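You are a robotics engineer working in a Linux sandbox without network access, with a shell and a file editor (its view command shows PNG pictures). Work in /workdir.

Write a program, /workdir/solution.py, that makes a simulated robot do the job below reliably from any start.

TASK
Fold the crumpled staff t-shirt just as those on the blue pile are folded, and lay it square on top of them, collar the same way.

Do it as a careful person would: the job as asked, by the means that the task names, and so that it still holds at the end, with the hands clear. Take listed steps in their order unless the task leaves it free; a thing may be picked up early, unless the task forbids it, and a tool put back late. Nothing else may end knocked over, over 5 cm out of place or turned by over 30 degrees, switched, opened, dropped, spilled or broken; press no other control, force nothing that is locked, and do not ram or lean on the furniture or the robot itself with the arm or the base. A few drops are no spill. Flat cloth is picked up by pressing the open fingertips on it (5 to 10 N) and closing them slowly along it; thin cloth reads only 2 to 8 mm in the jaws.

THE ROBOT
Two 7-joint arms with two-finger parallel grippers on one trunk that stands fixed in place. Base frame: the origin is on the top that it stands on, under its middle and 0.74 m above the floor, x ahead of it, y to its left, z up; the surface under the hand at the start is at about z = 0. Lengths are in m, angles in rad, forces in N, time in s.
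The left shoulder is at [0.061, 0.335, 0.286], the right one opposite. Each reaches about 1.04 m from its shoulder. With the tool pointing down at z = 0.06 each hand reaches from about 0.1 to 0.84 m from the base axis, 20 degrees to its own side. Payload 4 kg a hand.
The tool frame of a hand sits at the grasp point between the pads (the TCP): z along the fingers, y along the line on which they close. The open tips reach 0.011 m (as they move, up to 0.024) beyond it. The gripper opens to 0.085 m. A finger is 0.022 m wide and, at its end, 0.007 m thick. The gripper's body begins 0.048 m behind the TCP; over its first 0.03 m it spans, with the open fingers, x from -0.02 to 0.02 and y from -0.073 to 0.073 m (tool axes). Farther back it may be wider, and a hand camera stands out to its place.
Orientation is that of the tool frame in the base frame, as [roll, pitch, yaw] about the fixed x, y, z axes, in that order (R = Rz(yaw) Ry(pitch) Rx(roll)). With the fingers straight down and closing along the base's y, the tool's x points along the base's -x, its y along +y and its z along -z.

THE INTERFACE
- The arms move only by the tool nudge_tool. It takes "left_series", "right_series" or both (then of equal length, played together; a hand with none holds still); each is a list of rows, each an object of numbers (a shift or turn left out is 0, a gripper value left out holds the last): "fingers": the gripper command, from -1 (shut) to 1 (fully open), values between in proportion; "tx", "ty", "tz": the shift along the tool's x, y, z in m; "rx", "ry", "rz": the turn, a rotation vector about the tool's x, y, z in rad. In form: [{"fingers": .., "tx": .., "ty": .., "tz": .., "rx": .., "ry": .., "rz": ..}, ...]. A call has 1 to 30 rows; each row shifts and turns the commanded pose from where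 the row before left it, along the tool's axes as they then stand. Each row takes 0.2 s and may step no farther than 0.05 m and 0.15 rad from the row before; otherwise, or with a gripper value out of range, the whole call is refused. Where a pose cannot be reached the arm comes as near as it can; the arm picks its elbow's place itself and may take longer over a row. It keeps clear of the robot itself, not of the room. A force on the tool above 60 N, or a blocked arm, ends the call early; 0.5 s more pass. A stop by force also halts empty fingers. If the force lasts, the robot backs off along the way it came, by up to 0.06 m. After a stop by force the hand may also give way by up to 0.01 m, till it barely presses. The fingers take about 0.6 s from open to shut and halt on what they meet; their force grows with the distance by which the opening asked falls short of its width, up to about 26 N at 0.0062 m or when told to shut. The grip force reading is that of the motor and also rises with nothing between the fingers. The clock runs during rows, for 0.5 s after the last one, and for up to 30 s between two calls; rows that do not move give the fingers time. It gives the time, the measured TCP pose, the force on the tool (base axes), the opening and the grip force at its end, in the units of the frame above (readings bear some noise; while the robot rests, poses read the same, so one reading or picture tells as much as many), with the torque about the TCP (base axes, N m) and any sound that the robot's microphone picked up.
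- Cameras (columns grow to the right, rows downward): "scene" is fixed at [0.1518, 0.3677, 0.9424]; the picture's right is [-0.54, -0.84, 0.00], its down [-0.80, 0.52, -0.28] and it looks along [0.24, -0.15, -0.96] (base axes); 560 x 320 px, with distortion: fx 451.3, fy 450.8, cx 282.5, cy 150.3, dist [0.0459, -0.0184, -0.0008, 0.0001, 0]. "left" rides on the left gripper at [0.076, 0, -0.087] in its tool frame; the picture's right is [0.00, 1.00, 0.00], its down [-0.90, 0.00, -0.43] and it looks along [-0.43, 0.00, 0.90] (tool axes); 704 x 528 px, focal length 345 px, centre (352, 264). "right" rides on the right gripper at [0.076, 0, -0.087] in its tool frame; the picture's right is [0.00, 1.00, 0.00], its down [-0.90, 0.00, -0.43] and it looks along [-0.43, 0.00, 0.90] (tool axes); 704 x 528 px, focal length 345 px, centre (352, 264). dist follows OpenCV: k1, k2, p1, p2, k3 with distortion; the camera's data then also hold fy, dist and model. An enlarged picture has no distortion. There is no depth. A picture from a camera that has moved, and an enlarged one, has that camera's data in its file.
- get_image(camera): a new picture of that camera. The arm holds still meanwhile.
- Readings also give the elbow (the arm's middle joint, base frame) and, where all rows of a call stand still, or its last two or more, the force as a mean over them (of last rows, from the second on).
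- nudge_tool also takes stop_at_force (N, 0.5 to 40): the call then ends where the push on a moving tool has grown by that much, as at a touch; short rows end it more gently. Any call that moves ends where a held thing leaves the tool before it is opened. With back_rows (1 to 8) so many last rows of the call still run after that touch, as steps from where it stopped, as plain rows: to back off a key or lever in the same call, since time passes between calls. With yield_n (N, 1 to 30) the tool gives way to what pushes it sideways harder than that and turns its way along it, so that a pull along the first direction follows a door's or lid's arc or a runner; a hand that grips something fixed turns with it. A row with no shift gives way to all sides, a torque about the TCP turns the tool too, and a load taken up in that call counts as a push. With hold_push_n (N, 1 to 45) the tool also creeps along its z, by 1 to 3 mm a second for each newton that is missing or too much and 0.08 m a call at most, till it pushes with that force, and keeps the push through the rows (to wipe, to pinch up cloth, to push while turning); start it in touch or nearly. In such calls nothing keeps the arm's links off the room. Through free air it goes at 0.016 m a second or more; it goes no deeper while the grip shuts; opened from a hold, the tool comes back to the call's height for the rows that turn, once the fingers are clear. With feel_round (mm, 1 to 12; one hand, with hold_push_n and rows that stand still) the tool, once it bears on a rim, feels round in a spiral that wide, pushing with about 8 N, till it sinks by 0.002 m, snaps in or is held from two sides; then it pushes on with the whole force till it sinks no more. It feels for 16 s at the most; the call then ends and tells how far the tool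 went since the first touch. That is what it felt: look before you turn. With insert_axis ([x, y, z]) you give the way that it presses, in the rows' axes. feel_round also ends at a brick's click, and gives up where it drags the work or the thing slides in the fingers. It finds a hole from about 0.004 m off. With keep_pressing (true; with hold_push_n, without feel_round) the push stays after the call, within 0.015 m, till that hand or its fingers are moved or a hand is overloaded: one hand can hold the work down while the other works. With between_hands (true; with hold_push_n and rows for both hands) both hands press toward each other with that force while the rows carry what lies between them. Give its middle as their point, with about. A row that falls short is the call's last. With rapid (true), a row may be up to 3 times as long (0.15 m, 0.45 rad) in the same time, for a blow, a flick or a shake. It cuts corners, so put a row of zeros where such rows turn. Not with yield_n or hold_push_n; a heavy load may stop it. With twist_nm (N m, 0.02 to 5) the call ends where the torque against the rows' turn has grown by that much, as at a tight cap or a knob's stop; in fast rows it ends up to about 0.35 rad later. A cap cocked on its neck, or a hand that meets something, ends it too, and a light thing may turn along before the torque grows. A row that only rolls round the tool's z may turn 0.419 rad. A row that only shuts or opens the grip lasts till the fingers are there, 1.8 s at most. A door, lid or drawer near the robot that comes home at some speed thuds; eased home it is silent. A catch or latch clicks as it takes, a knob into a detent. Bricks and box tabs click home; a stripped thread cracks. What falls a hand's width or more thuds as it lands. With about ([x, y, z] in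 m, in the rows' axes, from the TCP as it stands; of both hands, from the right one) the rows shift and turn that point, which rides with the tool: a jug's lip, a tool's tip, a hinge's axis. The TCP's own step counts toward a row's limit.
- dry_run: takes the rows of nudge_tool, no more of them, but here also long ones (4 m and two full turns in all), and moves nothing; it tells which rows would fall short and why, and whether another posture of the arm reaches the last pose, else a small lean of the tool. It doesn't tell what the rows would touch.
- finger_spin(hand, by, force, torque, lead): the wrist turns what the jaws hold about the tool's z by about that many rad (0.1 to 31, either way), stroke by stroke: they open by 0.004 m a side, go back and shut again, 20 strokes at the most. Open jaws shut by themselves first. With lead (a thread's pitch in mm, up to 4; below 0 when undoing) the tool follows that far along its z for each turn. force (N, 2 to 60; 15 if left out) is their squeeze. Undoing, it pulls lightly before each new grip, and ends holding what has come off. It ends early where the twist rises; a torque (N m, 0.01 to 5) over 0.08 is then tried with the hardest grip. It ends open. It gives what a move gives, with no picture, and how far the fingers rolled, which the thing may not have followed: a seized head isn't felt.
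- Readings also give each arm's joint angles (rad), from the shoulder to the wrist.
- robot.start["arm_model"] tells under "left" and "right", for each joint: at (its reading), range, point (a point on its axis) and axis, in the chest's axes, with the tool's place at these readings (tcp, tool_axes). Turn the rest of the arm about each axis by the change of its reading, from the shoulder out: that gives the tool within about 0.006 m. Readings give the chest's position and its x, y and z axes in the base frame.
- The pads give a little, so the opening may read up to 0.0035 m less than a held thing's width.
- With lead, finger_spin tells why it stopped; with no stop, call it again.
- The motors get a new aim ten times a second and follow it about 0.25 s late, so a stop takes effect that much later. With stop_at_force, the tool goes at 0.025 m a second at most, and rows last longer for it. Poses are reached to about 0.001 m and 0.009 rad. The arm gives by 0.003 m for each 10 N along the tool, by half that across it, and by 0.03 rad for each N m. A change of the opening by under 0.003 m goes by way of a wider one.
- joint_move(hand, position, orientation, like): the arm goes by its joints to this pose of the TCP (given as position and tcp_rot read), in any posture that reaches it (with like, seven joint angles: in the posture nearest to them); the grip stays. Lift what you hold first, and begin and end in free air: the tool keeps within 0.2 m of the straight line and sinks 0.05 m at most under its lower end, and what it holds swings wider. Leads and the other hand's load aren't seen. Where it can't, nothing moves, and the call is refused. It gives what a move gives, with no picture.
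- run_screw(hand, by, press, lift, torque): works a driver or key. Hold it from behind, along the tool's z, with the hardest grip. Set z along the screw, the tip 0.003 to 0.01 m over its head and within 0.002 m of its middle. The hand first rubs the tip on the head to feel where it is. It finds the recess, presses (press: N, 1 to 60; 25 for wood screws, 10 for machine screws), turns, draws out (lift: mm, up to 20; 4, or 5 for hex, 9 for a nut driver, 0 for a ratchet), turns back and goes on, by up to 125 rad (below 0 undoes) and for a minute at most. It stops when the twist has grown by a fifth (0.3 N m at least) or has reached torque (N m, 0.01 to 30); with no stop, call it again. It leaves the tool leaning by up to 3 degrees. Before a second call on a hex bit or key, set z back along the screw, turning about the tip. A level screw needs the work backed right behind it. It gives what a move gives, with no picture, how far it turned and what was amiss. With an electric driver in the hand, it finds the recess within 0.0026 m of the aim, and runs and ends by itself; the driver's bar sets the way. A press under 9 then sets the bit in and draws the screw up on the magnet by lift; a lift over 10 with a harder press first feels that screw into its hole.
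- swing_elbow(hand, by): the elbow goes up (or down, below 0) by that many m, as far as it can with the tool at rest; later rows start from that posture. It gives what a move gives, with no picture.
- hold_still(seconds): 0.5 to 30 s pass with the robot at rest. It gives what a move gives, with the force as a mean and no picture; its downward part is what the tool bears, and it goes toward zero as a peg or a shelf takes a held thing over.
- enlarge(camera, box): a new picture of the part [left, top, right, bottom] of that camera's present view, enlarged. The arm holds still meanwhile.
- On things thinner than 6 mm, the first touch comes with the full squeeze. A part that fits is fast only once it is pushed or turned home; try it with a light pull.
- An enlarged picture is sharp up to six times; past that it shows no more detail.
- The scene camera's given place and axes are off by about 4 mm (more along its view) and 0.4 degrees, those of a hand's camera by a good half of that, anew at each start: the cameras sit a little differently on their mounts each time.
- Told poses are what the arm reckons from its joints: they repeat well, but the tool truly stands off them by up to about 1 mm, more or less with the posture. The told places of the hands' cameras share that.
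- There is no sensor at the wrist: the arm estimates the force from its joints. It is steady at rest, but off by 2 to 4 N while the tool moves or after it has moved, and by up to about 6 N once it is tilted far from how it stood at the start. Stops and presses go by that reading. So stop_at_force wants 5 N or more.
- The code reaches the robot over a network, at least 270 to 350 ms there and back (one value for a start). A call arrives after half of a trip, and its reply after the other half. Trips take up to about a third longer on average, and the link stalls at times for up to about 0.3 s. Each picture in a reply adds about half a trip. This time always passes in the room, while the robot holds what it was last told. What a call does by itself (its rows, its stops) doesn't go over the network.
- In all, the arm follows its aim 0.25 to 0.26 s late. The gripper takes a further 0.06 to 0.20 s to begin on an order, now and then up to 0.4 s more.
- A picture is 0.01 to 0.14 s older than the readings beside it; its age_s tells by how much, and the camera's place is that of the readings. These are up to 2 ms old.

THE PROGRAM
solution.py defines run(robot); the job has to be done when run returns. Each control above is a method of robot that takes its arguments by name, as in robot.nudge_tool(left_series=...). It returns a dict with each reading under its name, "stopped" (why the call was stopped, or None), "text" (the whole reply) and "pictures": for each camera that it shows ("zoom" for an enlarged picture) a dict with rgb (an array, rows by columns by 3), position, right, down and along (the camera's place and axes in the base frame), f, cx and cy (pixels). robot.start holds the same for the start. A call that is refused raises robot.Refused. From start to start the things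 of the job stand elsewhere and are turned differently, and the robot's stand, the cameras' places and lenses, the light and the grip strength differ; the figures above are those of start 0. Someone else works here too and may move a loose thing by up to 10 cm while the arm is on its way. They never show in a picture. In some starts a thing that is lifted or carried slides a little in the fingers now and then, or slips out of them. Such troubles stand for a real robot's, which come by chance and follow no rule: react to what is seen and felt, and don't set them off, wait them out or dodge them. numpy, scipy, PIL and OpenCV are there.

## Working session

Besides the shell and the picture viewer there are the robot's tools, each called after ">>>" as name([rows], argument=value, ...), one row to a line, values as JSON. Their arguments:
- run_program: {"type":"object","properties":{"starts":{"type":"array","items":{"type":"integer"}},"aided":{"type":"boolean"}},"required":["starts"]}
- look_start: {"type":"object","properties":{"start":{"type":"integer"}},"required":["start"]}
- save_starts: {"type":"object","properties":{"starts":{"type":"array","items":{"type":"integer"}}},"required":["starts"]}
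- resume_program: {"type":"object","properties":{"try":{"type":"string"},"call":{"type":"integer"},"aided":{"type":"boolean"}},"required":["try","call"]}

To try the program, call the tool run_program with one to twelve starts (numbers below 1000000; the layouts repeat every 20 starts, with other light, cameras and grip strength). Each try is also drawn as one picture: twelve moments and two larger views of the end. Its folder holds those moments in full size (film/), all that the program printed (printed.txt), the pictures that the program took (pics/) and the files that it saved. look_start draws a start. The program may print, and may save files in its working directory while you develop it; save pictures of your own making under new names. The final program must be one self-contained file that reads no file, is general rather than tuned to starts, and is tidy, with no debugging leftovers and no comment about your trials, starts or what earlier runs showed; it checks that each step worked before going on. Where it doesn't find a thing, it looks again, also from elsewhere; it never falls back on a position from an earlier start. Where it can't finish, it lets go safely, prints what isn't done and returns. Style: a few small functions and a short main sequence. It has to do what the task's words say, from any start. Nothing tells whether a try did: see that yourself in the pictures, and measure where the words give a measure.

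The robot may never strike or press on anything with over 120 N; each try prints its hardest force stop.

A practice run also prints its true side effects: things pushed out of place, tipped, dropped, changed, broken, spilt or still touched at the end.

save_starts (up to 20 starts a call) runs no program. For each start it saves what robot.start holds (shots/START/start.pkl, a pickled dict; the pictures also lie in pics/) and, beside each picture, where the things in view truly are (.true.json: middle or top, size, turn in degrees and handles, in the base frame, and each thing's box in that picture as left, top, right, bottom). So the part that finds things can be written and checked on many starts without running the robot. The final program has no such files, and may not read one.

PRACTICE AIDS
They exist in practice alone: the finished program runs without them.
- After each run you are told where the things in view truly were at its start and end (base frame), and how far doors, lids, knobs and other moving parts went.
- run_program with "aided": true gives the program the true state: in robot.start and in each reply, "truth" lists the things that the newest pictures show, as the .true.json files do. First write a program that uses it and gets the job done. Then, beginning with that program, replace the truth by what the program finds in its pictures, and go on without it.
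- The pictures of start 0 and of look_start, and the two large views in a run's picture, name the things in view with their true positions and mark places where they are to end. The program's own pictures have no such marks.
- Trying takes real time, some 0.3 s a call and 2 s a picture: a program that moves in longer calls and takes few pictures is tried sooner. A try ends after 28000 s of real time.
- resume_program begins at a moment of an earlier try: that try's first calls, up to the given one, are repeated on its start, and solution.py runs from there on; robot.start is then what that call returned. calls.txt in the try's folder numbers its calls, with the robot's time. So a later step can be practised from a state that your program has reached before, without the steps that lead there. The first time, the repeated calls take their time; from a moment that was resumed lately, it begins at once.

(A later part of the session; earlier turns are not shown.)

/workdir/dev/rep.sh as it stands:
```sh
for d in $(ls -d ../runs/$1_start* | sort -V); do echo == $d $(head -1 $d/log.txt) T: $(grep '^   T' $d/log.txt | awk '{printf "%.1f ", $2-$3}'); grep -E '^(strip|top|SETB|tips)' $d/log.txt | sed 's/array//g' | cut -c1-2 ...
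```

>>> run_program(starts=[54,55,56,57,58,59,61,62,63,64,65,66], aided=true)

```text
start 54: the program ran to its end; ended at 158 s after 58 calls; force stops 0; side effects: none; picture: runs/022_start54/film.png
truly, at the start (base frame, m): crumpled staff t-shirt middle [0.295, 0.473, 0.021], its own corners (two of the hem, then the upper outer ends) [[0.196, 0.579, 0.002], [0.173, 0.448, 0.001], [0.191, 0.594, 0.025], [0.383, 0.472, 0.027]], the middle of its top edge [0.51, 0.549, 0.002], 27% lying open
truly, at the end (base frame, m): crumpled staff t-shirt middle [0.457, 0.065, 0.048], its own corners (two of the hem, then the upper outer ends) [[0.417, 0.193, 0.005], [0.328, 0.057, 0.011], [0.427, 0.055, 0.058], [0.47, -0.046, 0.011]], the middle of its top edge [0.554, 0.067, 0.079], 13% lying open
Not done: the shirt does not lie neatly folded on the pile (fold sides: the front of the shirt is not in view).

start 55: the program ran to its end; ended at 209 s after 72 calls; force stops 0; side effects: none; picture: runs/022_start55/film.png
truly, at the start (base frame, m): crumpled staff t-shirt middle [0.279, 0.435, 0.021], its own corners (two of the hem, then the upper outer ends) [[0.199, 0.556, 0.002], [0.154, 0.43, 0.001], [0.196, 0.571, 0.025], [0.366, 0.42, 0.027]], the middle of its top edge [0.504, 0.475, 0.002], 27% lying open
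truly, at the end (base frame, m): crumpled staff t-shirt middle [0.181, 0.799, 0.052], its own corners (two of the hem, then the upper outer ends) [[0.31, 0.844, 0.052], [0.31, 0.733, 0.051], [0.253, 0.844, 0.051], [0.242, 0.748, 0.053]], the middle of its top edge [0.359, 0.8, 0.041], 28% lying open; folded staff t-shirt middle [0.195, 0.802, 0.029], turned -89.0 degrees; folded staff t-shirt middle [0.201, 0.794, 0.009], turned -91.0 degrees

start 56: the program ran to its end; ended at 210 s after 77 calls; force stops 0; side effects: none; picture: runs/022_start56/film.png
truly, at the start (base frame, m): crumpled staff t-shirt middle [0.26, 0.445, 0.022], its own corners (two of the hem, then the upper outer ends) [[0.151, 0.54, 0.002], [0.142, 0.407, 0.001], [0.144, 0.554, 0.025], [0.348, 0.453, 0.027]], the middle of its top edge [0.467, 0.543, 0.002], 27% lying open
truly, at the end (base frame, m): crumpled staff t-shirt middle [0.176, 0.796, 0.053], its own corners (two of the hem, then the upper outer ends) [[0.298, 0.862, 0.048], [0.311, 0.693, 0.044], [0.246, 0.852, 0.065], [0.235, 0.77, 0.051]], the middle of its top edge [0.354, 0.774, 0.041], 28% lying open; folded staff t-shirt middle [0.192, 0.804, 0.029], turned -88.0 degrees; folded staff t-shirt middle [0.201, 0.795, 0.009], turned -91.0 degrees

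start 57: the program ran to its end; ended at 222 s after 83 calls; force stops 0; side effects: none; picture: runs/022_start57/film.png
truly, at the start (base frame, m): crumpled staff t-shirt middle [0.262, 0.469, 0.021], its own corners (two of the hem, then the upper outer ends) [[0.158, 0.569, 0.002], [0.142, 0.437, 0.001], [0.151, 0.584, 0.025], [0.35, 0.473, 0.027]], the middle of its top edge [0.473, 0.557, 0.002], 27% lying open; folded staff t-shirt middle [0.195, 0.802, 0.029], turned -89.0 degrees; folded staff t-shirt middle [0.201, 0.794, 0.009], turned -91.0 degrees
truly, at the end (base frame, m): crumpled staff t-shirt middle [0.176, 0.785, 0.052], its own corners (two of the hem, then the upper outer ends) [[0.285, 0.853, 0.048], [0.311, 0.713, 0.053], [0.239, 0.841, 0.061], [0.238, 0.737, 0.054]], the middle of its top edge [0.345, 0.792, 0.041], 28% lying open; folded staff t-shirt middle [0.195, 0.802, 0.029], turned -89.0 degrees; folded staff t-shirt middle [0.201, 0.794, 0.009], turned -91.0 degrees

start 58: the program ran to its end; ended at 212 s after 72 calls; force stops 0; side effects: none; picture: runs/022_start58/film.png
truly, at the start (base frame, m): crumpled staff t-shirt middle [0.286, 0.455, 0.021], its own corners (two of the hem, then the upper outer ends) [[0.181, 0.554, 0.002], [0.166, 0.422, 0.001], [0.175, 0.569, 0.025], [0.374, 0.459, 0.027]], the middle of its top edge [0.497, 0.544, 0.002], 27% lying open; folded staff t-shirt middle [0.195, 0.802, 0.029], turned -89.0 degrees; folded staff t-shirt middle [0.201, 0.794, 0.009], turned -91.0 degrees
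truly, at the end (base frame, m): crumpled staff t-shirt middle [0.183, 0.809, 0.051], its own corners (two of the hem, then the upper outer ends) [[0.318, 0.887, 0.048], [0.326, 0.768, 0.052], [0.257, 0.865, 0.051], [0.229, 0.759, 0.049]], the middle of its top edge [0.364, 0.789, 0.041], 28% lying open; folded staff t-shirt middle [0.194, 0.802, 0.029], turned -89.0 degrees; folded staff t-shirt middle [0.201, 0.794, 0.009], turned -91.0 degrees

start 59: the program ran to its end; ended at 226 s after 81 calls; force stops 0; side effects: none; picture: runs/022_start59/film.png
truly, at the start (base frame, m): crumpled staff t-shirt middle [0.258, 0.474, 0.021], its own corners (two of the hem, then the upper outer ends) [[0.158, 0.579, 0.002], [0.136, 0.448, 0.001], [0.152, 0.594, 0.025], [0.346, 0.474, 0.027]], the middle of its top edge [0.473, 0.553, 0.002], 26% lying open
truly, at the end (base frame, m): crumpled staff t-shirt middle [0.174, 0.793, 0.05], its own corners (two of the hem, then the upper outer ends) [[0.292, 0.854, 0.05], [0.299, 0.685, 0.047], [0.227, 0.869, 0.055], [0.238, 0.754, 0.055]], the middle of its top edge [0.362, 0.794, 0.041], 30% lying open; folded staff t-shirt middle [0.195, 0.802, 0.029], turned -89.0 degrees; folded staff t-shirt middle [0.201, 0.794, 0.009], turned -91.0 degrees

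start 61: the program ran to its end; ended at 220 s after 83 calls; force stops 0; side effects: none; picture: runs/022_start61/film.png
truly, at the start (base frame, m): crumpled staff t-shirt middle [0.264, 0.473, 0.021], its own corners (two of the hem, then the upper outer ends) [[0.158, 0.571, 0.002], [0.144, 0.439, 0.001], [0.151, 0.586, 0.025], [0.352, 0.479, 0.027]], the middle of its top edge [0.474, 0.565, 0.002], 27% lying open
truly, at the end (base frame, m): crumpled staff t-shirt middle [0.176, 0.804, 0.054], its own corners (two of the hem, then the upper outer ends) [[0.302, 0.849, 0.046], [0.32, 0.727, 0.041], [0.244, 0.875, 0.069], [0.237, 0.777, 0.061]], the middle of its top edge [0.354, 0.798, 0.041], 27% lying open; folded staff t-shirt middle [0.195, 0.802, 0.029], turned -89.0 degrees; folded staff t-shirt middle [0.201, 0.794, 0.009], turned -91.0 degrees

start 62: the program ran to its end; ended at 229 s after 83 calls; force stops 0; side effects: none; picture: runs/022_start62/film.png
truly, at the start (base frame, m): crumpled staff t-shirt middle [0.243, 0.455, 0.021], its own corners (two of the hem, then the upper outer ends) [[0.15, 0.565, 0.002], [0.12, 0.436, 0.001], [0.145, 0.581, 0.025], [0.331, 0.449, 0.027]], the middle of its top edge [0.462, 0.52, 0.002], 27% lying open; folded staff t-shirt middle [0.195, 0.802, 0.029], turned -89.0 degrees; folded staff t-shirt middle [0.201, 0.794, 0.009], turned -91.0 degrees
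truly, at the end (base frame, m): crumpled staff t-shirt middle [0.146, 0.806, 0.053], its own corners (two of the hem, then the upper outer ends) [[0.255, 0.83, 0.047], [0.263, 0.754, 0.044], [0.195, 0.826, 0.064], [0.187, 0.802, 0.048]], the middle of its top edge [0.342, 0.752, 0.041], 29% lying open; folded staff t-shirt middle [0.192, 0.804, 0.029], turned -88.0 degrees; folded staff t-shirt middle [0.201, 0.795, 0.009], turned -91.0 degrees

start 63: the program ran to its end; ended at 152 s after 76 calls; force stops 1, the hardest at 60 N; side effects: none; picture: runs/022_start63/film.png
truly, at the start (base frame, m): crumpled staff t-shirt middle [0.255, 0.477, 0.021], its own corners (two of the hem, then the upper outer ends) [[0.152, 0.579, 0.002], [0.134, 0.447, 0.001], [0.146, 0.594, 0.025], [0.343, 0.48, 0.027]], the middle of its top edge [0.467, 0.563, 0.002], 26% lying open
truly, at the end (base frame, m): crumpled staff t-shirt middle [0.436, 0.277, 0.019], its own corners (two of the hem, then the upper outer ends) [[0.609, 0.307, 0.007], [0.332, 0.513, 0.008], [0.302, 0.359, 0.036], [0.56, 0.209, 0.028]], the middle of its top edge [0.471, 0.163, 0.018], 35% lying open
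Not done: the shirt does not lie neatly folded on the pile (turn over: the left hand holds no cloth).

start 64: the program ran to its end; ended at 217 s after 84 calls; force stops 0; side effects: none; picture: runs/022_start64/film.png
truly, at the start (base frame, m): crumpled staff t-shirt middle [0.251, 0.463, 0.021], its own corners (two of the hem, then the upper outer ends) [[0.157, 0.573, 0.002], [0.128, 0.443, 0.001], [0.152, 0.588, 0.025], [0.339, 0.459, 0.027]], the middle of its top edge [0.469, 0.531, 0.002], 27% lying open; folded staff t-shirt middle [0.195, 0.802, 0.029], turned -89.0 degrees; folded staff t-shirt middle [0.201, 0.794, 0.009], turned -91.0 degrees
truly, at the end (base frame, m): crumpled staff t-shirt middle [0.169, 0.792, 0.052], its own corners (two of the hem, then the upper outer ends) [[0.288, 0.836, 0.055], [0.276, 0.722, 0.049], [0.228, 0.845, 0.065], [0.23, 0.724, 0.049]], the middle of its top edge [0.353, 0.779, 0.041], 28% lying open; folded staff t-shirt middle [0.195, 0.802, 0.029], turned -89.0 degrees; folded staff t-shirt middle [0.201, 0.794, 0.009], turned -91.0 degrees

start 65: the program ran to its end; ended at 193 s after 72 calls; force stops 0; side effects: none; picture: runs/022_start65/film.png
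truly, at the start (base frame, m): crumpled staff t-shirt middle [0.285, 0.465, 0.021], its own corners (two of the hem, then the upper outer ends) [[0.192, 0.576, 0.002], [0.162, 0.446, 0.001], [0.187, 0.591, 0.025], [0.373, 0.459, 0.027]], the middle of its top edge [0.504, 0.529, 0.002], 27% lying open
truly, at the end (base frame, m): crumpled staff t-shirt middle [0.18, 0.823, 0.052], its own corners (two of the hem, then the upper outer ends) [[0.302, 0.915, 0.053], [0.315, 0.748, 0.046], [0.239, 0.887, 0.063], [0.253, 0.774, 0.044]], the middle of its top edge [0.361, 0.839, 0.041], 27% lying open; folded staff t-shirt middle [0.195, 0.802, 0.029], turned -89.0 degrees; folded staff t-shirt middle [0.201, 0.794, 0.009], turned -91.0 degrees

start 66: the program ran to its end; ended at 230 s after 89 calls; force stops 0; side effects: none; picture: runs/022_start66/film.png
truly, at the start (base frame, m): crumpled staff t-shirt middle [0.237, 0.468, 0.021], its own corners (two of the hem, then the upper outer ends) [[0.136, 0.572, 0.002], [0.116, 0.44, 0.001], [0.13, 0.587, 0.025], [0.325, 0.469, 0.027]], the middle of its top edge [0.451, 0.549, 0.002], 27% lying open; folded staff t-shirt middle [0.195, 0.802, 0.029], turned -89.0 degrees; folded staff t-shirt middle [0.201, 0.794, 0.009], turned -91.0 degrees
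truly, at the end (base frame, m): crumpled staff t-shirt middle [0.187, 0.772, 0.053], its own corners (two of the hem, then the upper outer ends) [[0.287, 0.844, 0.043], [0.29, 0.732, 0.043], [0.24, 0.811, 0.059], [0.238, 0.728, 0.055]], the middle of its top edge [0.399, 0.762, 0.021], 30% lying open; folded staff t-shirt middle [0.192, 0.803, 0.029], turned -88.0 degrees
```

```bash
cd /workdir/dev && sh rep.sh 022 | cut -c1-170; for d in ../runs/022_start*; do echo $d $(grep -A3 'pic v4' $d/log.txt | grep -o "top_z': [0-9.]*" | cut -d' ' -f2); done; python3 t4.py 022 'v3,v4,v4b,v4c,v4d' 55,56,58,59,61 0.0016 1
```

```text
== ../runs/022_start54 {} T:
tips [0.3846 0.0512] []
SETBACK fold sides: stopped in row 16 (left hand): the held thing left the tool; the commanded pose is now the measured one
SETBACK fold sides: the front of the shirt is not in view
SETBACK fold sides: the front of the shirt is not in view
== ../runs/022_start55 {'least': 0.0055} T: 1.2 2.4 5.0
tips [0.3873 0.0501] [(([0.383 , 0.0557]), 60.00581748503722)]
strip 0.3598 0.3085 0.5793 slant -0.0001 -0.0096 0.0051 (([0.4324, 0.2278]), -93.0, 0.97115207)
top [ 0.018  -0.1413  0.0066  0.0107  3.5803] over 0.0088 0.0107 0.0088 0.0107 [ 0.002 -0.002] (1.5, 0.95754284)
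top [ 0.0064 -0.1406  0.0092  0.0127  1.351 ] over 0.0087 0.0068 0.0127 0.0111 [-0.002 -0.002] (-2.0, 0.9675702)
== ../runs/022_start56 {'wide': 0.3} T: 4.6 6.2
tips [0.3837 0.0513] [(([0.3787, 0.0466]), 70.82981582530425)]
strip 0.3328 0.3166 0.5832 slant -0.007 -0.0002 -0.0127 (([0.4326, 0.1968]), -90.0, 0.9545647)
top [ 0.003  -0.137   0.0115  0.0169  5.2479] over 0.0025 0.0076 0.0169 0.0166 [-0.004 -0.016] (0.0, 0.9435571)
top [-0.0013 -0.1352  0.0125  0.0181  2.5819] over 0.0033 0.0068 0.0181 0.0157 [-0.006 -0.018] (-3.5, 0.9605341)
top [-0.0061 -0.1333  0.0157  0.0191  1.8413] over 0.0068 0.0058 0.0191 0.0156 [-0.01  -0.018] (-6.0, 0.9658126)
== ../runs/022_start57 {'gap': 0.055} T: 4.1 6.4
tips [0.39   0.0507] []
strip 0.3525 0.3131 0.5839 slant -0.0026 -0.0044 0.0006 (([0.4373, 0.2125]), -93.0, 0.9650592)
top [ 0.0002 -0.1643  0.0296  0.0334  4.6042] over 0.0121 0.0051 0.0334 -0.0039 [ 0.    -0.034] (3.5, 0.92316306)
top [ 0.0007 -0.164   0.0261  0.0277  1.1031] over 0.0119 0.0036 0.0277 -0.0032 [ 0.004 -0.022] (0.0, 0.96791273)
top [ 0.001  -0.1636  0.0213  0.0259  0.984 ] over 0.0122 0.0029 0.0259 -0.0033 [ 0.004 -0.01 ] (0.0, 0.954955)
top [ 0.0035 -0.1604  0.0208  0.0266  0.5291] over 0.0122 0.003 0.0266 -0.0037 [ 0.006 -0.002] (0.0, 0.9420735)
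== ../runs/022_start58 {'push': 3} T: 0.4 1.1 2.1
tips [0.3834 0.0517] [(([0.3723, 0.0454]), 63.56454668883026)]
strip 0.3492 0.3159 0.5816 slant -0.0016 -0.009 -0.0002 (([0.4348, 0.2132]), -90.0, 0.96642464)
top [ 0.006  -0.132  -0.0002  0.0131  2.676 ] over 0.0051 0.0131 0.0083 0.0152 [ 0.002 -0.008] (0.0, 0.9575711)
top [ 0.0047 -0.1329  0.0016  0.0128  0.5305] over 0.0058 0.0128 0.0104 0.0144 [-0.002 -0.008] (-2.5, 0.9657709)
== ../runs/022_start59 {'least': 0.0055, 'push': 7} T: 5.2
tips [0.3876 0.0513] [(([0.3964, 0.055 ]), 71.09903859156752)]
strip 0.3426 0.3137 0.6003 slant -0.0076 0.0047 -0.0077 (([0.4389, 0.1986]), -90.0, 0.9648458)
top [ 0.0032 -0.1584  0.0109  0.0157  4.3724] over 0.0156 0.0157 0.0154 0.0149 [ 0.01  -0.012] (9.5, 0.92353374)
top [-0.0015 -0.1562  0.0118  0.0164  2.9852] over 0.0164 0.0112 0.0134 0.0144 [ 0.006 -0.014] (5.0, 0.9532718)
top [-0.0038 -0.1574  0.012   0.0169  0.7987] over 0.0169 0.0089 0.014 0.0142 [ 0.004 -0.016] (3.5, 0.9685502)
== ../runs/022_start61 {'wide': 0.3, 'push': 3} T: 2.4 5.4
tips [0.3834 0.0526] [(([0.3948, 0.0529]), 66.2765976468678)]
strip 0.3668 0.3199 0.5695 slant -0.0015 -0.0136 -0.005 (([0.4307, 0.2328]), -92.0, 0.9655282)
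top [ 0.0041 -0.1298 -0.0018  0.0089  7.5359] over 0.0068 0.0017 0.0089 0.0119 [-0.006 -0.006] (3.5, 0.9486721)
top [ 0.0036 -0.1304 -0.0009  0.0096  4.3186] over 0.0072 0.0011 0.0096 0.0116 [-0.008 -0.006] (0.0, 0.9638723)
top [ 0.0029 -0.1299 -0.003   0.0159  2.576 ] over 0.0071 0.0002 0.0159 0.0121 [-0.01  -0.008] (0.0, 0.9690803)
top [ 0.0018 -0.1305 -0.0017  0.0178  1.5311] over 0.0078 -0.0003 0.0178 0.0118 [-0.012 -0.008] (-2.0, 0.9670853)
== ../runs/022_start62 {'gap': 0.055, 'push': 7} T: 4.9 6.8
tips [0.3855 0.0489] [(([0.376 , 0.0543]), 66.56924048783743)]
strip 0.3363 0.3209 0.5911 slant 0.0032 -0.0157 0.0118 (([0.4283, 0.2143]), -97.0, 0.97055364)
top [ 0.016  -0.1685  0.0251  0.0293  6.0427] over 0.0059 0.0293 0.0271 0.0019 [-0.004 -0.05 ] (7.5, 0.92551666)
top [-0.0057 -0.1651  0.0227  0.0266  2.6918] over 0.0122 0.0161 0.0266 0.004 [-0.016 -0.04 ] (-3.5, 0.963629)
top [-0.017  -0.1556  0.0218  0.0249  3.1969] over 0.0194 0.0014 0.0249 0.0142 [-0.026 -0.026] (-7.0, 0.9583634)
top [-0.0275 -0.1428  0.0182  0.039   2.3621] over 0.039 -0.0046 0.0205 0.0157 [-0.038 -0.012] (-10.5, 0.95088834)
== ../runs/022_start63 {} T:
SETBACK turn over: stopped in row 9 (left hand): the force on the tool passed its limit at 60 N (the readings are from after the stop); the commanded pose is now the meas
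SETBACK turn over: the left hand holds no cloth
SETBACK turn over: the left hand holds no cloth
== ../runs/022_start64 {'least': 0.0055} T: 2.5 1.0 4.1
tips [0.3821 0.0517] [(([0.3811, 0.0544]), 73.23427039012931)]
strip 0.3531 0.3174 0.5806 slant 0.0009 -0.014 0.0044 (([0.443 , 0.2231]), -93.5, 0.9755327)
top [-0.0107 -0.1399  0.0219  0.0285  2.1638] over 0.012 0.0062 0.0285 0.0118 [-0.014 -0.01 ] (-5.0, 0.9493359)
top [-0.0105 -0.1387  0.0192  0.0234  0.7776] over 0.0118 0.0023 0.0234 0.0119 [-0.012 -0.004] (-5.5, 0.9618073)
top [-0.011  -0.1389  0.0191  0.0231  0.5476] over 0.0122 0.0014 0.0231 0.0119 [-0.012  0.002] (-7.0, 0.95515317)
top [-0.0091 -0.1381  0.0171  0.0193  0.6201] over 0.0099 0.0004 0.0193 0.0125 [-0.01   0.008] (-7.0, 0.94651014)
== ../runs/022_start65 {'wide': 0.3} T: 3.3 4.9 5.8
tips [0.3831 0.0532] [(([0.4033, 0.0426]), 73.27391197746267)]
strip 0.3378 0.3172 0.5779 slant -0.001 -0.0161 -0.0049 (([0.4451, 0.2018]), -93.5, 0.9640886)
top [ 0.0063 -0.1345 -0.0085  0.015   6.2266] over 0.015 0.0105 -0.0069 0.0192 [0.008 0.024] (4.5, 0.9434118)
top [ 0.0054 -0.1341 -0.008   0.0156  1.8416] over 0.0156 0.0101 -0.0058 0.0194 [0.006 0.022] (2.5, 0.9612894)
== ../runs/022_start66 {'gap': 0.055, 'least': 0.0055, 'push': 3} T: 3.0 1.3 4.2
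tips [0.3857 0.0519] [(([0.3912, 0.0521]), 69.36620384589453)]
strip 0.3408 0.3221 0.6018 slant -0.0043 -0.0013 -0.0023 (([0.4415, 0.2048]), -90.0, 0.97565156)
top [ 0.022  -0.1667  0.0224  0.0304  4.3147] over 0.0028 0.0304 0.0255 -0.001 [ 0.014 -0.048] (7.5, 0.95234966)
top [ 0.016  -0.1726  0.0271  0.0328  0.7482] over 0.0055 0.0292 0.0328 -0.0009 [ 0.018 -0.048] (3.5, 0.95595145)
top [ 0.016  -0.1804  0.0243  0.0373  1.0121] over 0.0072 0.0278 0.0373 -0.001 [ 0.022 -0.042] (3.5, 0.95942044)
top [ 0.012  -0.1792  0.0257  0.0361  0.6278] over 0.009 0.0273 0.0361 -0.0012 [ 0.022 -0.04 ] (3.5, 0.957943)
../runs/022_start54
../runs/022_start55 0.089 0.08
../runs/022_start56 0.086 0.087 0.088
../runs/022_start57 0.083 0.084 0.085 0.086
../runs/022_start58 0.081 0.08
../runs/022_start59 0.082 0.083 0.083
../runs/022_start61 0.087 0.085 0.085 0.085
../runs/022_start62 0.087 0.083 0.081 0.082
../runs/022_start63
../runs/022_start64 0.082 0.082 0.082 0.082
../runs/022_start65 0.079 0.079
../runs/022_start66 0.085 0.081 0.085 0.085
```

View /workdir/dev/o.png

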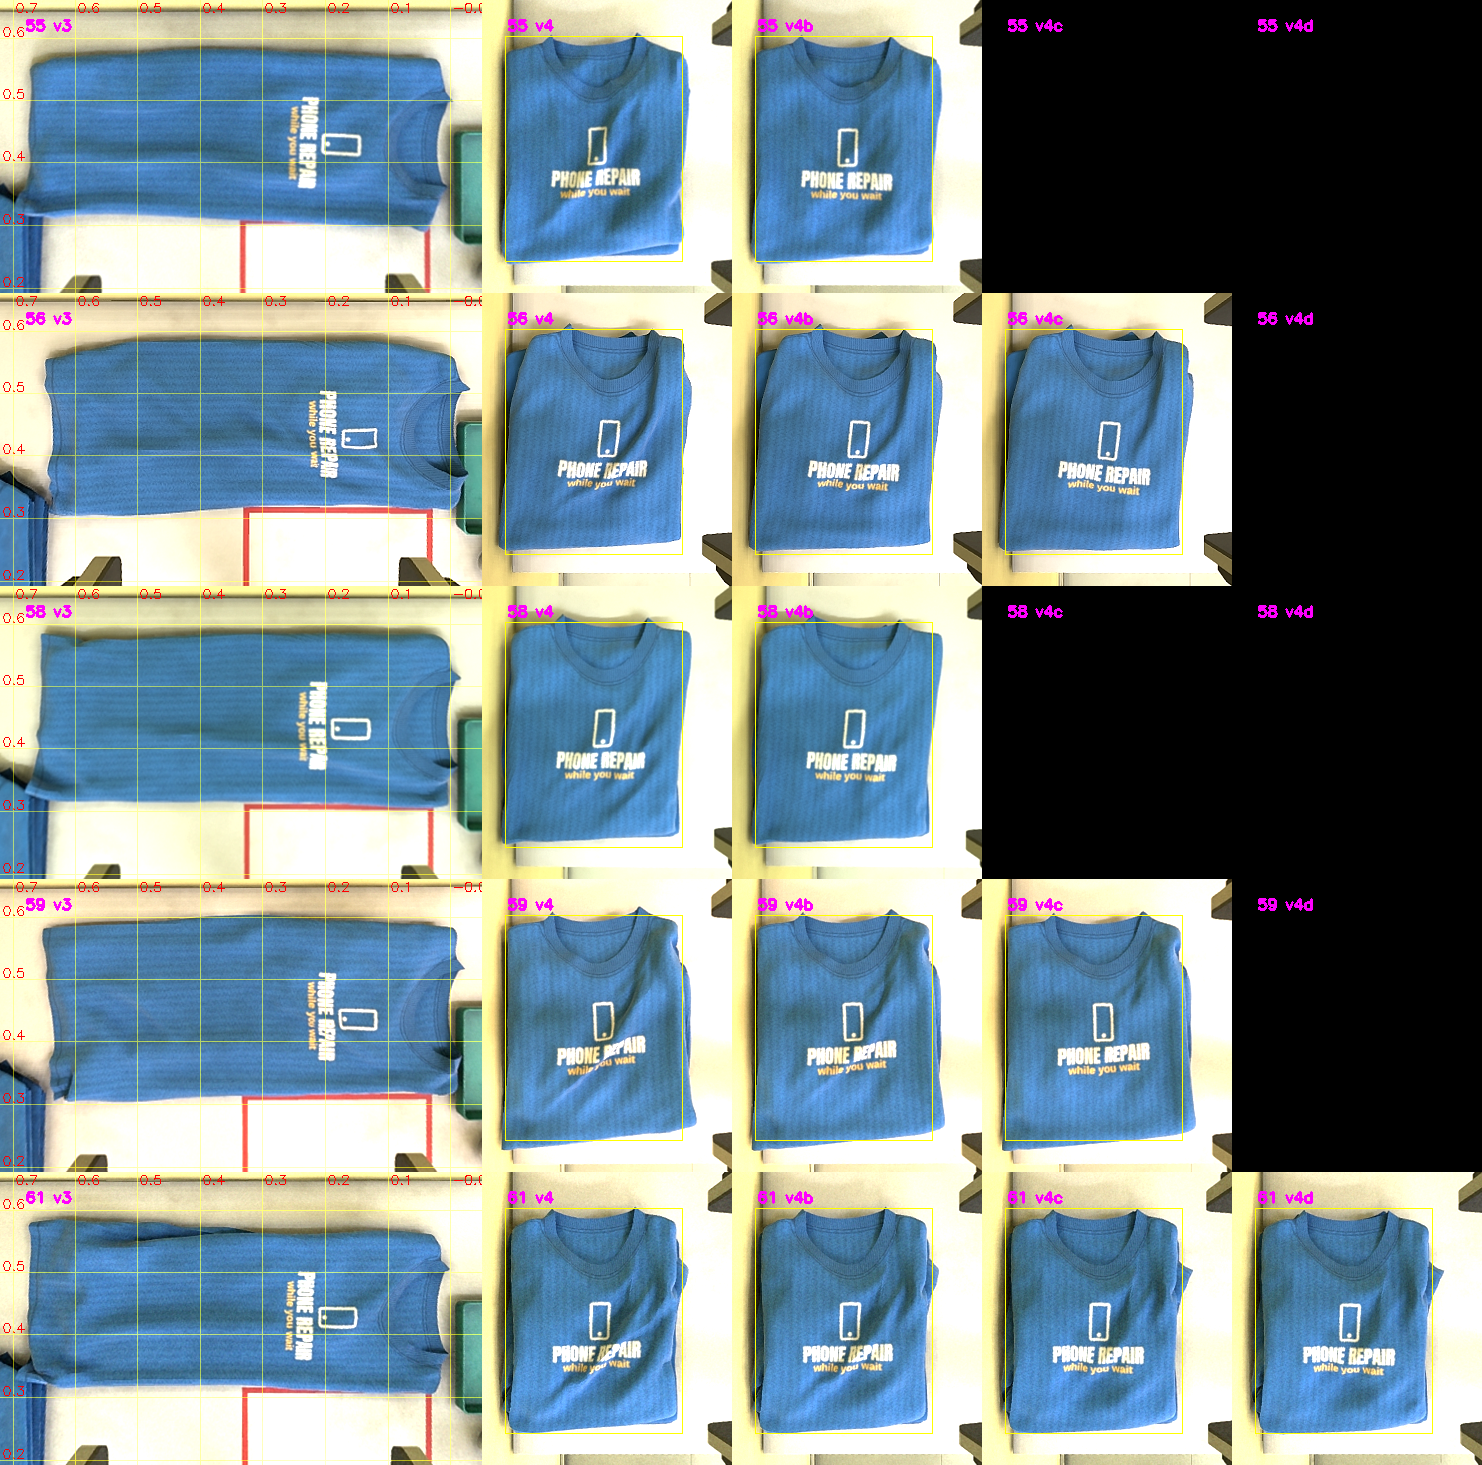

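```bash
cd /workdir/dev && python3 t4.py 022 'v3,v4,v4b,v4c,v4d' 57,62,64,65,66 0.0016 1; for s in 63 54; do echo $s; sed 's/q \[[^]]*\]//g' ../runs/022_start$s/log.txt | grep -v '^moved\|pic\|truth' | sed -n '/bring_round/,$p' | cut -c1-260 | head -42; done
```

```text
63
  [repose/bring_round] real 22 t 27.7 | l [0.4799, 0.4392, 0.4398] F [1.9, 0.4, -1.8] o 0.0853  
  [look/bring_round] real 23 t 28.9 | l [0.48, 0.4412, 0.4408] F [1.7, -0.3, -1.6] o 0.0853  
neck 0.668 [0.5429 0.5492] [0.395  0.6085]
  [pinch/bring_round] real 27 t 31.9 | l [0.5474, 0.4919, 0.1321] F [2.9, -0.6, 0.3] o 0.0424  
  [pinch/bring_round] real 32 t 34.0 | l [0.5468, 0.4942, 0.0313] F [4.5, 0.0, 0.4] o 0.0424  
  [pinch/bring_round] real 55 t 36.2 | l [0.5516, 0.4933, 0.0286] F [3.2, -1.0, 8.9] o 0.0279  
  [pinch/bring_round] real 121 t 42.7 | l [0.5521, 0.4934, 0.0291] F [1.9, -0.3, 7.8] o 0.0044  
  [bring_round/<module>] real 171 t 46.7 | l [0.5495, 0.0305, 0.0282] F [1.8, 0.6, 1.4] o 0.004  
  [bring_round/<module>] real 185 t 48.1 | l [0.5489, 0.0312, 0.0272] F [1.9, 0.0, 0.7] o 0.034  
  [look/turn_over] real 202 t 52.5 | l [0.4826, 0.3183, 0.4605] F [2.7, -1.0, 0.3] o 0.0853  
neck 0.3078 [0.6062 0.0706] [0.6129 0.2217]
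  [pinch/turn_over] real 207 t 55.8 | l [0.5554, 0.3354, 0.1325] F [-0.8, -2.1, 0.3] o 0.0424  | r [0.5708, 0.0432, 0.132] F [0.1, 0.0, -1.1] o 0.0433  
  [pinch/turn_over] real 216 t 58.1 | l [0.5551, 0.3352, 0.0324] F [1.1, -1.1, 1.1] o 0.0424  | r [0.5698, 0.0441, 0.0324] F [0.1, -0.6, -0.2] o 0.0433  
  [pinch/turn_over] real 242 t 60.4 | l [0.5591, 0.3358, 0.0267] F [1.6, -1.0, 6.3] o 0.0273  | r [0.5744, 0.0445, 0.0284] F [-1.2, -0.5, 8.2] o 0.0273  
  [pinch/turn_over] real 328 t 66.8 | l [0.5598, 0.3352, 0.027] F [1.2, -3.0, 6.9] o 0.0032  | r [0.5743, 0.0452, 0.0288] F [-0.5, 0.8, 6.4] o 0.0061  
  [turn_over/<module>] real 383 t 70.1 | l [0.4433, 0.4306, 0.3939] F [3.7, -5.4, -1.9] o 0.0032  | r [0.5206, 0.1512, 0.4109] F [-2.4, 3.9, -1.7] o 0.0044  
  [turn_over/<module>] real 431 t 73.0 | l [0.3842, 0.5667, 0.7021] F [3.3, -5.2, -1.6] o 0.0032  | r [0.5772, 0.3504, 0.7149] F [-4.3, 2.0, -2.2] o 0.0044  
  [turn_over/<module>] real 494 t 77.7 | l [0.3262, 0.4178, 0.2508] F [4.2, -2.4, -0.1] o 0.0032  | r [0.5742, 0.2612, 0.2585] F [-5.1, 3.1, -1.9] o 0.0044  
  [turn_over/<module>] real 580 t 81.0 | l [0.3, 0.2238, 0.0925] F [3.2, -2.1, -1.9] o 0.0032  | r [0.5714, 0.1291, 0.0966] F [-5.1, 1.9, -1.0] o 0.004  stopped in row 9 (left hand): the force on the tool passed its limit at 60 N (the readings are from after t
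SETBACK turn over: stopped in row 9 (left hand): the force on the tool passed its limit at 60 N (the readings are from after the stop); the commanded pose is now the measured one
  [let_go/<module>] real 602 t 82.3 | l [0.3001, 0.2239, 0.0925] F [3.3, -2.1, -1.9] o 0.0032  | r [0.5714, 0.1291, 0.0966] F [-5.4, 1.5, -0.1] o 0.004  
  [let_go/<module>] real 615 t 83.3 | l [0.3001, 0.2239, 0.0925] F [3.3, -2.1, -1.8] o 0.0032  | r [0.5714, 0.1291, 0.0966] F [-5.5, 1.4, -0.1] o 0.004  
  [let_go/<module>] real 649 t 85.8 | l [0.2973, 0.2241, 0.1995] F [1.9, -2.1, -1.2] o 0.0252  | r [0.573, 0.1282, 0.1995] F [-0.9, 0.7, -1.4] o 0.0252  
  [look/turn_over] real 656 t 90.4 | l [0.4792, 0.3203, 0.4603] F [1.9, 0.0, -1.0] o 0.0853  | r [0.4604, -0.0798, 0.3014] F [-0.3, 0.5, 0.4] o 0.0252  
neck 18.4433 [0.5541 0.0838] [0.6133 0.2627]
  [look/turn_over] real 660 t 92.6 | l [0.4796, 0.4399, 0.441] F [0.9, -2.0, -0.6] o 0.0853  
neck 29.089 [0.6176 0.3518] [0.4896 0.4466]
  [look/turn_over] real 664 t 95.3 | l [0.4394, 0.2394, 0.3986] F [1.5, 0.5, 0.8] o 0.0853  
neck 12.1975 [0.5687 0.098 ] [0.61   0.2614]
  [pinch/turn_over] real 668 t 98.3 | l [0.5179, 0.3254, 0.2385] F [1.1, -1.7, 0.0] o 0.0428  | r [0.4969, 0.0042, 0.2092] F [0.5, 0.8, -1.4] o 0.0433  
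  [pinch/turn_over] real 671 t 100.7 | l [0.5307, 0.336, 0.1978] F [0.9, -1.6, -2.2] o 0.0428  | r [0.497, 0.004, 0.2087] F [0.2, 0.7, -1.2] o 0.0433  
  [pinch/turn_over] real 674 t 102.9 | l [0.5346, 0.3376, 0.1844] F [0.0, -2.6, -0.3] o 0.0288  | r [0.4968, 0.004, 0.1946] F [0.6, 0.3, -0.5] o 0.0279  
  [pinch/turn_over] real 676 t 104.7 | l [0.5362, 0.338, 0.1798] F [0.0, -2.3, -1.4] o 0.0  | r [0.4967, 0.0042, 0.1891] F [-0.5, -0.3, -1.4] o 0.0  
  [pinch/turn_over] real 677 t 106.1 | l [0.5362, 0.338, 0.1801] F [0.1, -2.0, -1.7] o 0.0424  | r [0.4968, 0.0041, 0.1891] F [-0.6, -0.4, -1.3] o 0.0428  
  [pinch/turn_over] real 678 t 107.2 | l [0.5425, 0.3465, 0.1568] F [0.4, -0.9, -0.4] o 0.0424  | r [0.4972, 0.0048, 0.1868] F [0.2, -0.6, -1.7] o 0.0428  
  [pinch/turn_over] real 679 t 108.3 | l [0.5469, 0.3532, 0.1314] F [1.6, 0.0, -0.7] o 0.0424  | r [0.4955, 0.0059, 0.1859] F [0.7, 0.3, -2.1] o 0.0428  
  [pinch/turn_over] real 681 t 110.4 | l [0.551, 0.3546, 0.1196] F [2.8, 0.3, 0.3] o 0.0283  | r [0.4962, 0.006, 0.1716] F [0.1, -0.4, -1.0] o 0.0288  
  [pinch/turn_over] real 683 t 112.2 | l [0.5527, 0.3546, 0.1147] F [1.8, -0.3, -0.1] o 0.0  | r [0.4962, 0.0061, 0.1665] F [-0.3, -0.2, -0.9] o 0.0  
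  [pinch/turn_over] real 685 t 114.1 | l [0.5527, 0.3546, 0.1148] F [1.7, -0.3, -0.2] o 0.0428  | r [0.4962, 0.0059, 0.1666] F [0.2, -0.1, -0.8] o 0.0428  
  [pinch/turn_over] real 686 t 115.1 | l [0.5542, 0.359, 0.1047] F [2.1, 0.3, -0.3] o 0.0428  | r [0.4962, 0.0063, 0.1639] F [-0.5, 0.0, -0.6] o 0.0428  
  [pinch/turn_over] real 687 t 116.1 | l [0.5551, 0.3627, 0.0896] F [3.7, -0.6, 0.1] o 0.0428  | r [0.4962, 0.0064, 0.1642] F [-0.5, 0.2, -1.0] o 0.0428  
  [pinch/turn_over] real 689 t 118.0 | l [0.5589, 0.3637, 0.0798] F [3.1, -1.2, 0.8] o 0.0279  | r [0.4961, 0.0071, 0.1523] F [-0.4, 0.1, -1.2] o 0.0288  
54
  [repose/bring_round] real 21 t 27.6 | l [0.4799, 0.4396, 0.4404] F [-1.0, -0.7, -0.5] o 0.0851  
  [look/bring_round] real 22 t 28.8 | l [0.4797, 0.4402, 0.44] F [-1.5, -0.7, 0.1] o 0.0851  
neck 0.2801 [0.5815 0.5307] [0.4436 0.5935]
  [pinch/bring_round] real 26 t 31.9 | l [0.5843, 0.4768, 0.133] F [-1.5, 1.1, 2.2] o 0.0429  
  [pinch/bring_round] real 31 t 34.0 | l [0.5812, 0.4773, 0.031] F [-0.8, 0.4, 2.8] o 0.0429  
  [pinch/bring_round] real 52 t 36.3 | l [0.5831, 0.4777, 0.0284] F [-2.7, 0.0, 6.1] o 0.0279  
  [pinch/bring_round] real 114 t 42.7 | l [0.5841, 0.4773, 0.0293] F [-1.3, 0.1, 6.7] o 0.0044  
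  [bring_round/<module>] real 159 t 46.6 | l [0.5493, 0.0296, 0.0317] F [-1.6, -0.1, 0.3] o 0.0044  
  [bring_round/<module>] real 172 t 48.0 | l [0.5489, 0.0298, 0.0314] F [-1.3, -0.2, -0.1] o 0.0343  
  [look/turn_over] real 185 t 52.2 | l [0.4811, 0.3203, 0.4604] F [-1.3, -0.6, 1.5] o 0.0851  
neck 0.3697 [0.5989 0.078 ] [0.6124 0.2268]
  [pinch/turn_over] real 190 t 56.2 | l [0.5612, 0.3438, 0.1325] F [-1.8, 0.3, 1.1] o 0.0425  | r [0.5627, 0.0529, 0.132] F [-0.8, 0.9, -2.5] o 0.0425  
  [pinch/turn_over] real 198 t 58.5 | l [0.5634, 0.343, 0.0322] F [-2.2, 0.1, 0.7] o 0.0425  | r [0.5618, 0.0527, 0.0321] F [-0.5, 1.5, -2.0] o 0.0425  
  [pinch/turn_over] real 220 t 60.7 | l [0.5658, 0.344, 0.0272] F [-1.9, -0.1, 5.7] o 0.0275  | r [0.5652, 0.0522, 0.0292] F [-1.8, -0.4, 7.1] o 0.0284  
  [pinch/turn_over] real 305 t 67.2 | l [0.5666, 0.3445, 0.0277] F [-0.7, 0.9, 7.4] o 0.0048  | r [0.5656, 0.0523, 0.0297] F [-0.8, -2.4, 7.6] o 0.0055  
  [turn_over/<module>] real 354 t 70.8 | l [0.4435, 0.4299, 0.3971] F [-1.4, 0.8, 1.3] o 0.0033  | r [0.5192, 0.1514, 0.4095] F [-1.7, 0.1, -2.6] o 0.0029  
  [turn_over/<module>] real 386 t 73.8 | l [0.3838, 0.5662, 0.6999] F [-1.0, 0.7, 1.4] o 0.0033  | r [0.5798, 0.3497, 0.7154] F [-2.4, 2.7, -1.0] o 0.0024  
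  [turn_over/<module>] real 440 t 78.6 | l [0.3267, 0.4139, 0.2503] F [-0.3, -0.3, 0.1] o 0.0029  | r [0.5751, 0.2618, 0.2588] F [-3.8, 1.6, -1.0] o 0.0024  
  [turn_over/<module>] real 487 t 82.0 | l [0.2925, 0.1401, 0.0326] F [-2.0, 1.9, 1.5] o 0.0029  | r [0.5722, 0.0599, 0.0322] F [-2.7, 2.2, 3.5] o 0.0024  
  [turn_over/<module>] real 523 t 85.3 | l [0.284, 0.1114, 0.1275] F [-1.9, -0.3, -0.1] o 0.0381  | r [0.5628, 0.0313, 0.126] F [-1.5, 3.5, 1.0] o 0.0385  
  [look/fold_sides] real 526 t 88.7 | l [0.4794, 0.3201, 0.4602] F [-0.6, -0.3, 1.1] o 0.0851  | r [0.4595, -0.0803, 0.3003] F [-0.4, 0.8, -2.5] o 0.0385  
logo (array([0.4503, 0.2519]), -113.5, 0.88946784)
tips [0.3846 0.0512] []
s3 [0.3615 0.1058] [0.3019 0.1483] 83.4781 [0.4251 0.4837]
  [repose/fold_sides] real 537 t 101.3 | r [0.4599, -0.0799, 0.2999] F [-2.4, 1.0, -0.4] o 0.0385  
  [pinch/fold_sides] real 540 t 104.7 | l [0.423, 0.4838, 0.1314] F [-0.7, 0.1, -0.5] o 0.0425  | r [0.3017, 0.1477, 0.1323] F [-0.1, 0.2, -2.3] o 0.0425  
  [pinch/fold_sides] real 548 t 107.0 | l [0.425, 0.4837, 0.0302] F [-1.7, -0.9, 1.1] o 0.0425  | r [0.3022, 0.1488, 0.0301] F [-1.9, 1.9, -1.1] o 0.0425  
  [pinch/fold_sides] real 572 t 109.2 | l [0.426, 0.4844, 0.0265] F [-1.2, -1.7, 6.5] o 0.0279  | r [0.3019, 0.1507, 0.0283] F [-1.9, 0.5, 7.4] o 0.0288  
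  [pinch/fold_sides] real 657 t 115.7 | l [0.4259, 0.4842, 0.027] F [-0.5, -1.2, 6.2] o 0.0064  | r [0.3027, 0.1504, 0.0295] F [-1.5, 0.7, 6.8] o 0.0073  
  [fold_sides/<module>] real 719 t 120.1 | l [0.4199, 0.6213, 0.5684] F [-1.6, -0.3, 2.1] o 0.0  | r [0.42, 0.02, 0.5651] F [-3.8, 1.1, -1.9] o 0.0044  stopped in row 16 (left hand): the held thing left the tool; the commanded pose is now the measured one
SETBACK fold sides: stopped in row 16 (left hand): the held thing left the tool; the commanded pose is now the measured one
  [let_go/<module>] real 729 t 121.5 | l [0.4194, 0.6211, 0.5675] F [-0.2, -0.3, 2.0] o 0.0  | r [0.42, 0.02, 0.5651] F [-2.8, 0.8, -0.3] o 0.0044  
  [let_go/<module>] real 784 t 125.9 | r [0.4193, 0.022, 0.1098] F [-1.9, 1.6, -1.4] o 0.0044  
  [let_go/<module>] real 812 t 128.9 | l [0.4194, 0.6211, 0.5675] F [-1.1, 0.1, 2.1] o 0.026  | r [0.4195, 0.0217, 0.2] F [-1.5, 1.6, -0.4] o 0.0253  
  [look/fold_sides] real 817 t 134.0 | l [0.4795, 0.3213, 0.4593] F [-1.1, -0.6, 0.5] o 0.0851  | r [0.4604, -0.0795, 0.3004] F [-1.1, 0.0, -2.3] o 0.0253  
logo (array([0.388 , 0.0188]), 13.0, 0.4769746)
  [look/fold_sides] real 821 t 137.1 | l [0.4807, 0.4389, 0.4406] F [0.3, 0.8, -0.6] o 0.0851  
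logo (array([0.3879, 0.0087]), 17.0, 0.4751373)
  [look/fold_sides] real 824 t 140.5 | l [0.4411, 0.2416, 0.4004] F [-1.0, -0.8, 0.9] o 0.0851  
logo (array([0.3973, 0.0188]), 16.5, 0.4707425)
SETBACK fold sides: the front of the shirt is not in view
  [let_go/<module>] real 827 t 142.6 | l [0.441, 0.2415, 0.4005] F [-1.6, 0.1, 0.5] o 0.0851  | r [0.4604, -0.0797, 0.3003] F [-1.3, -0.3, -1.7] o 0.0253  
```

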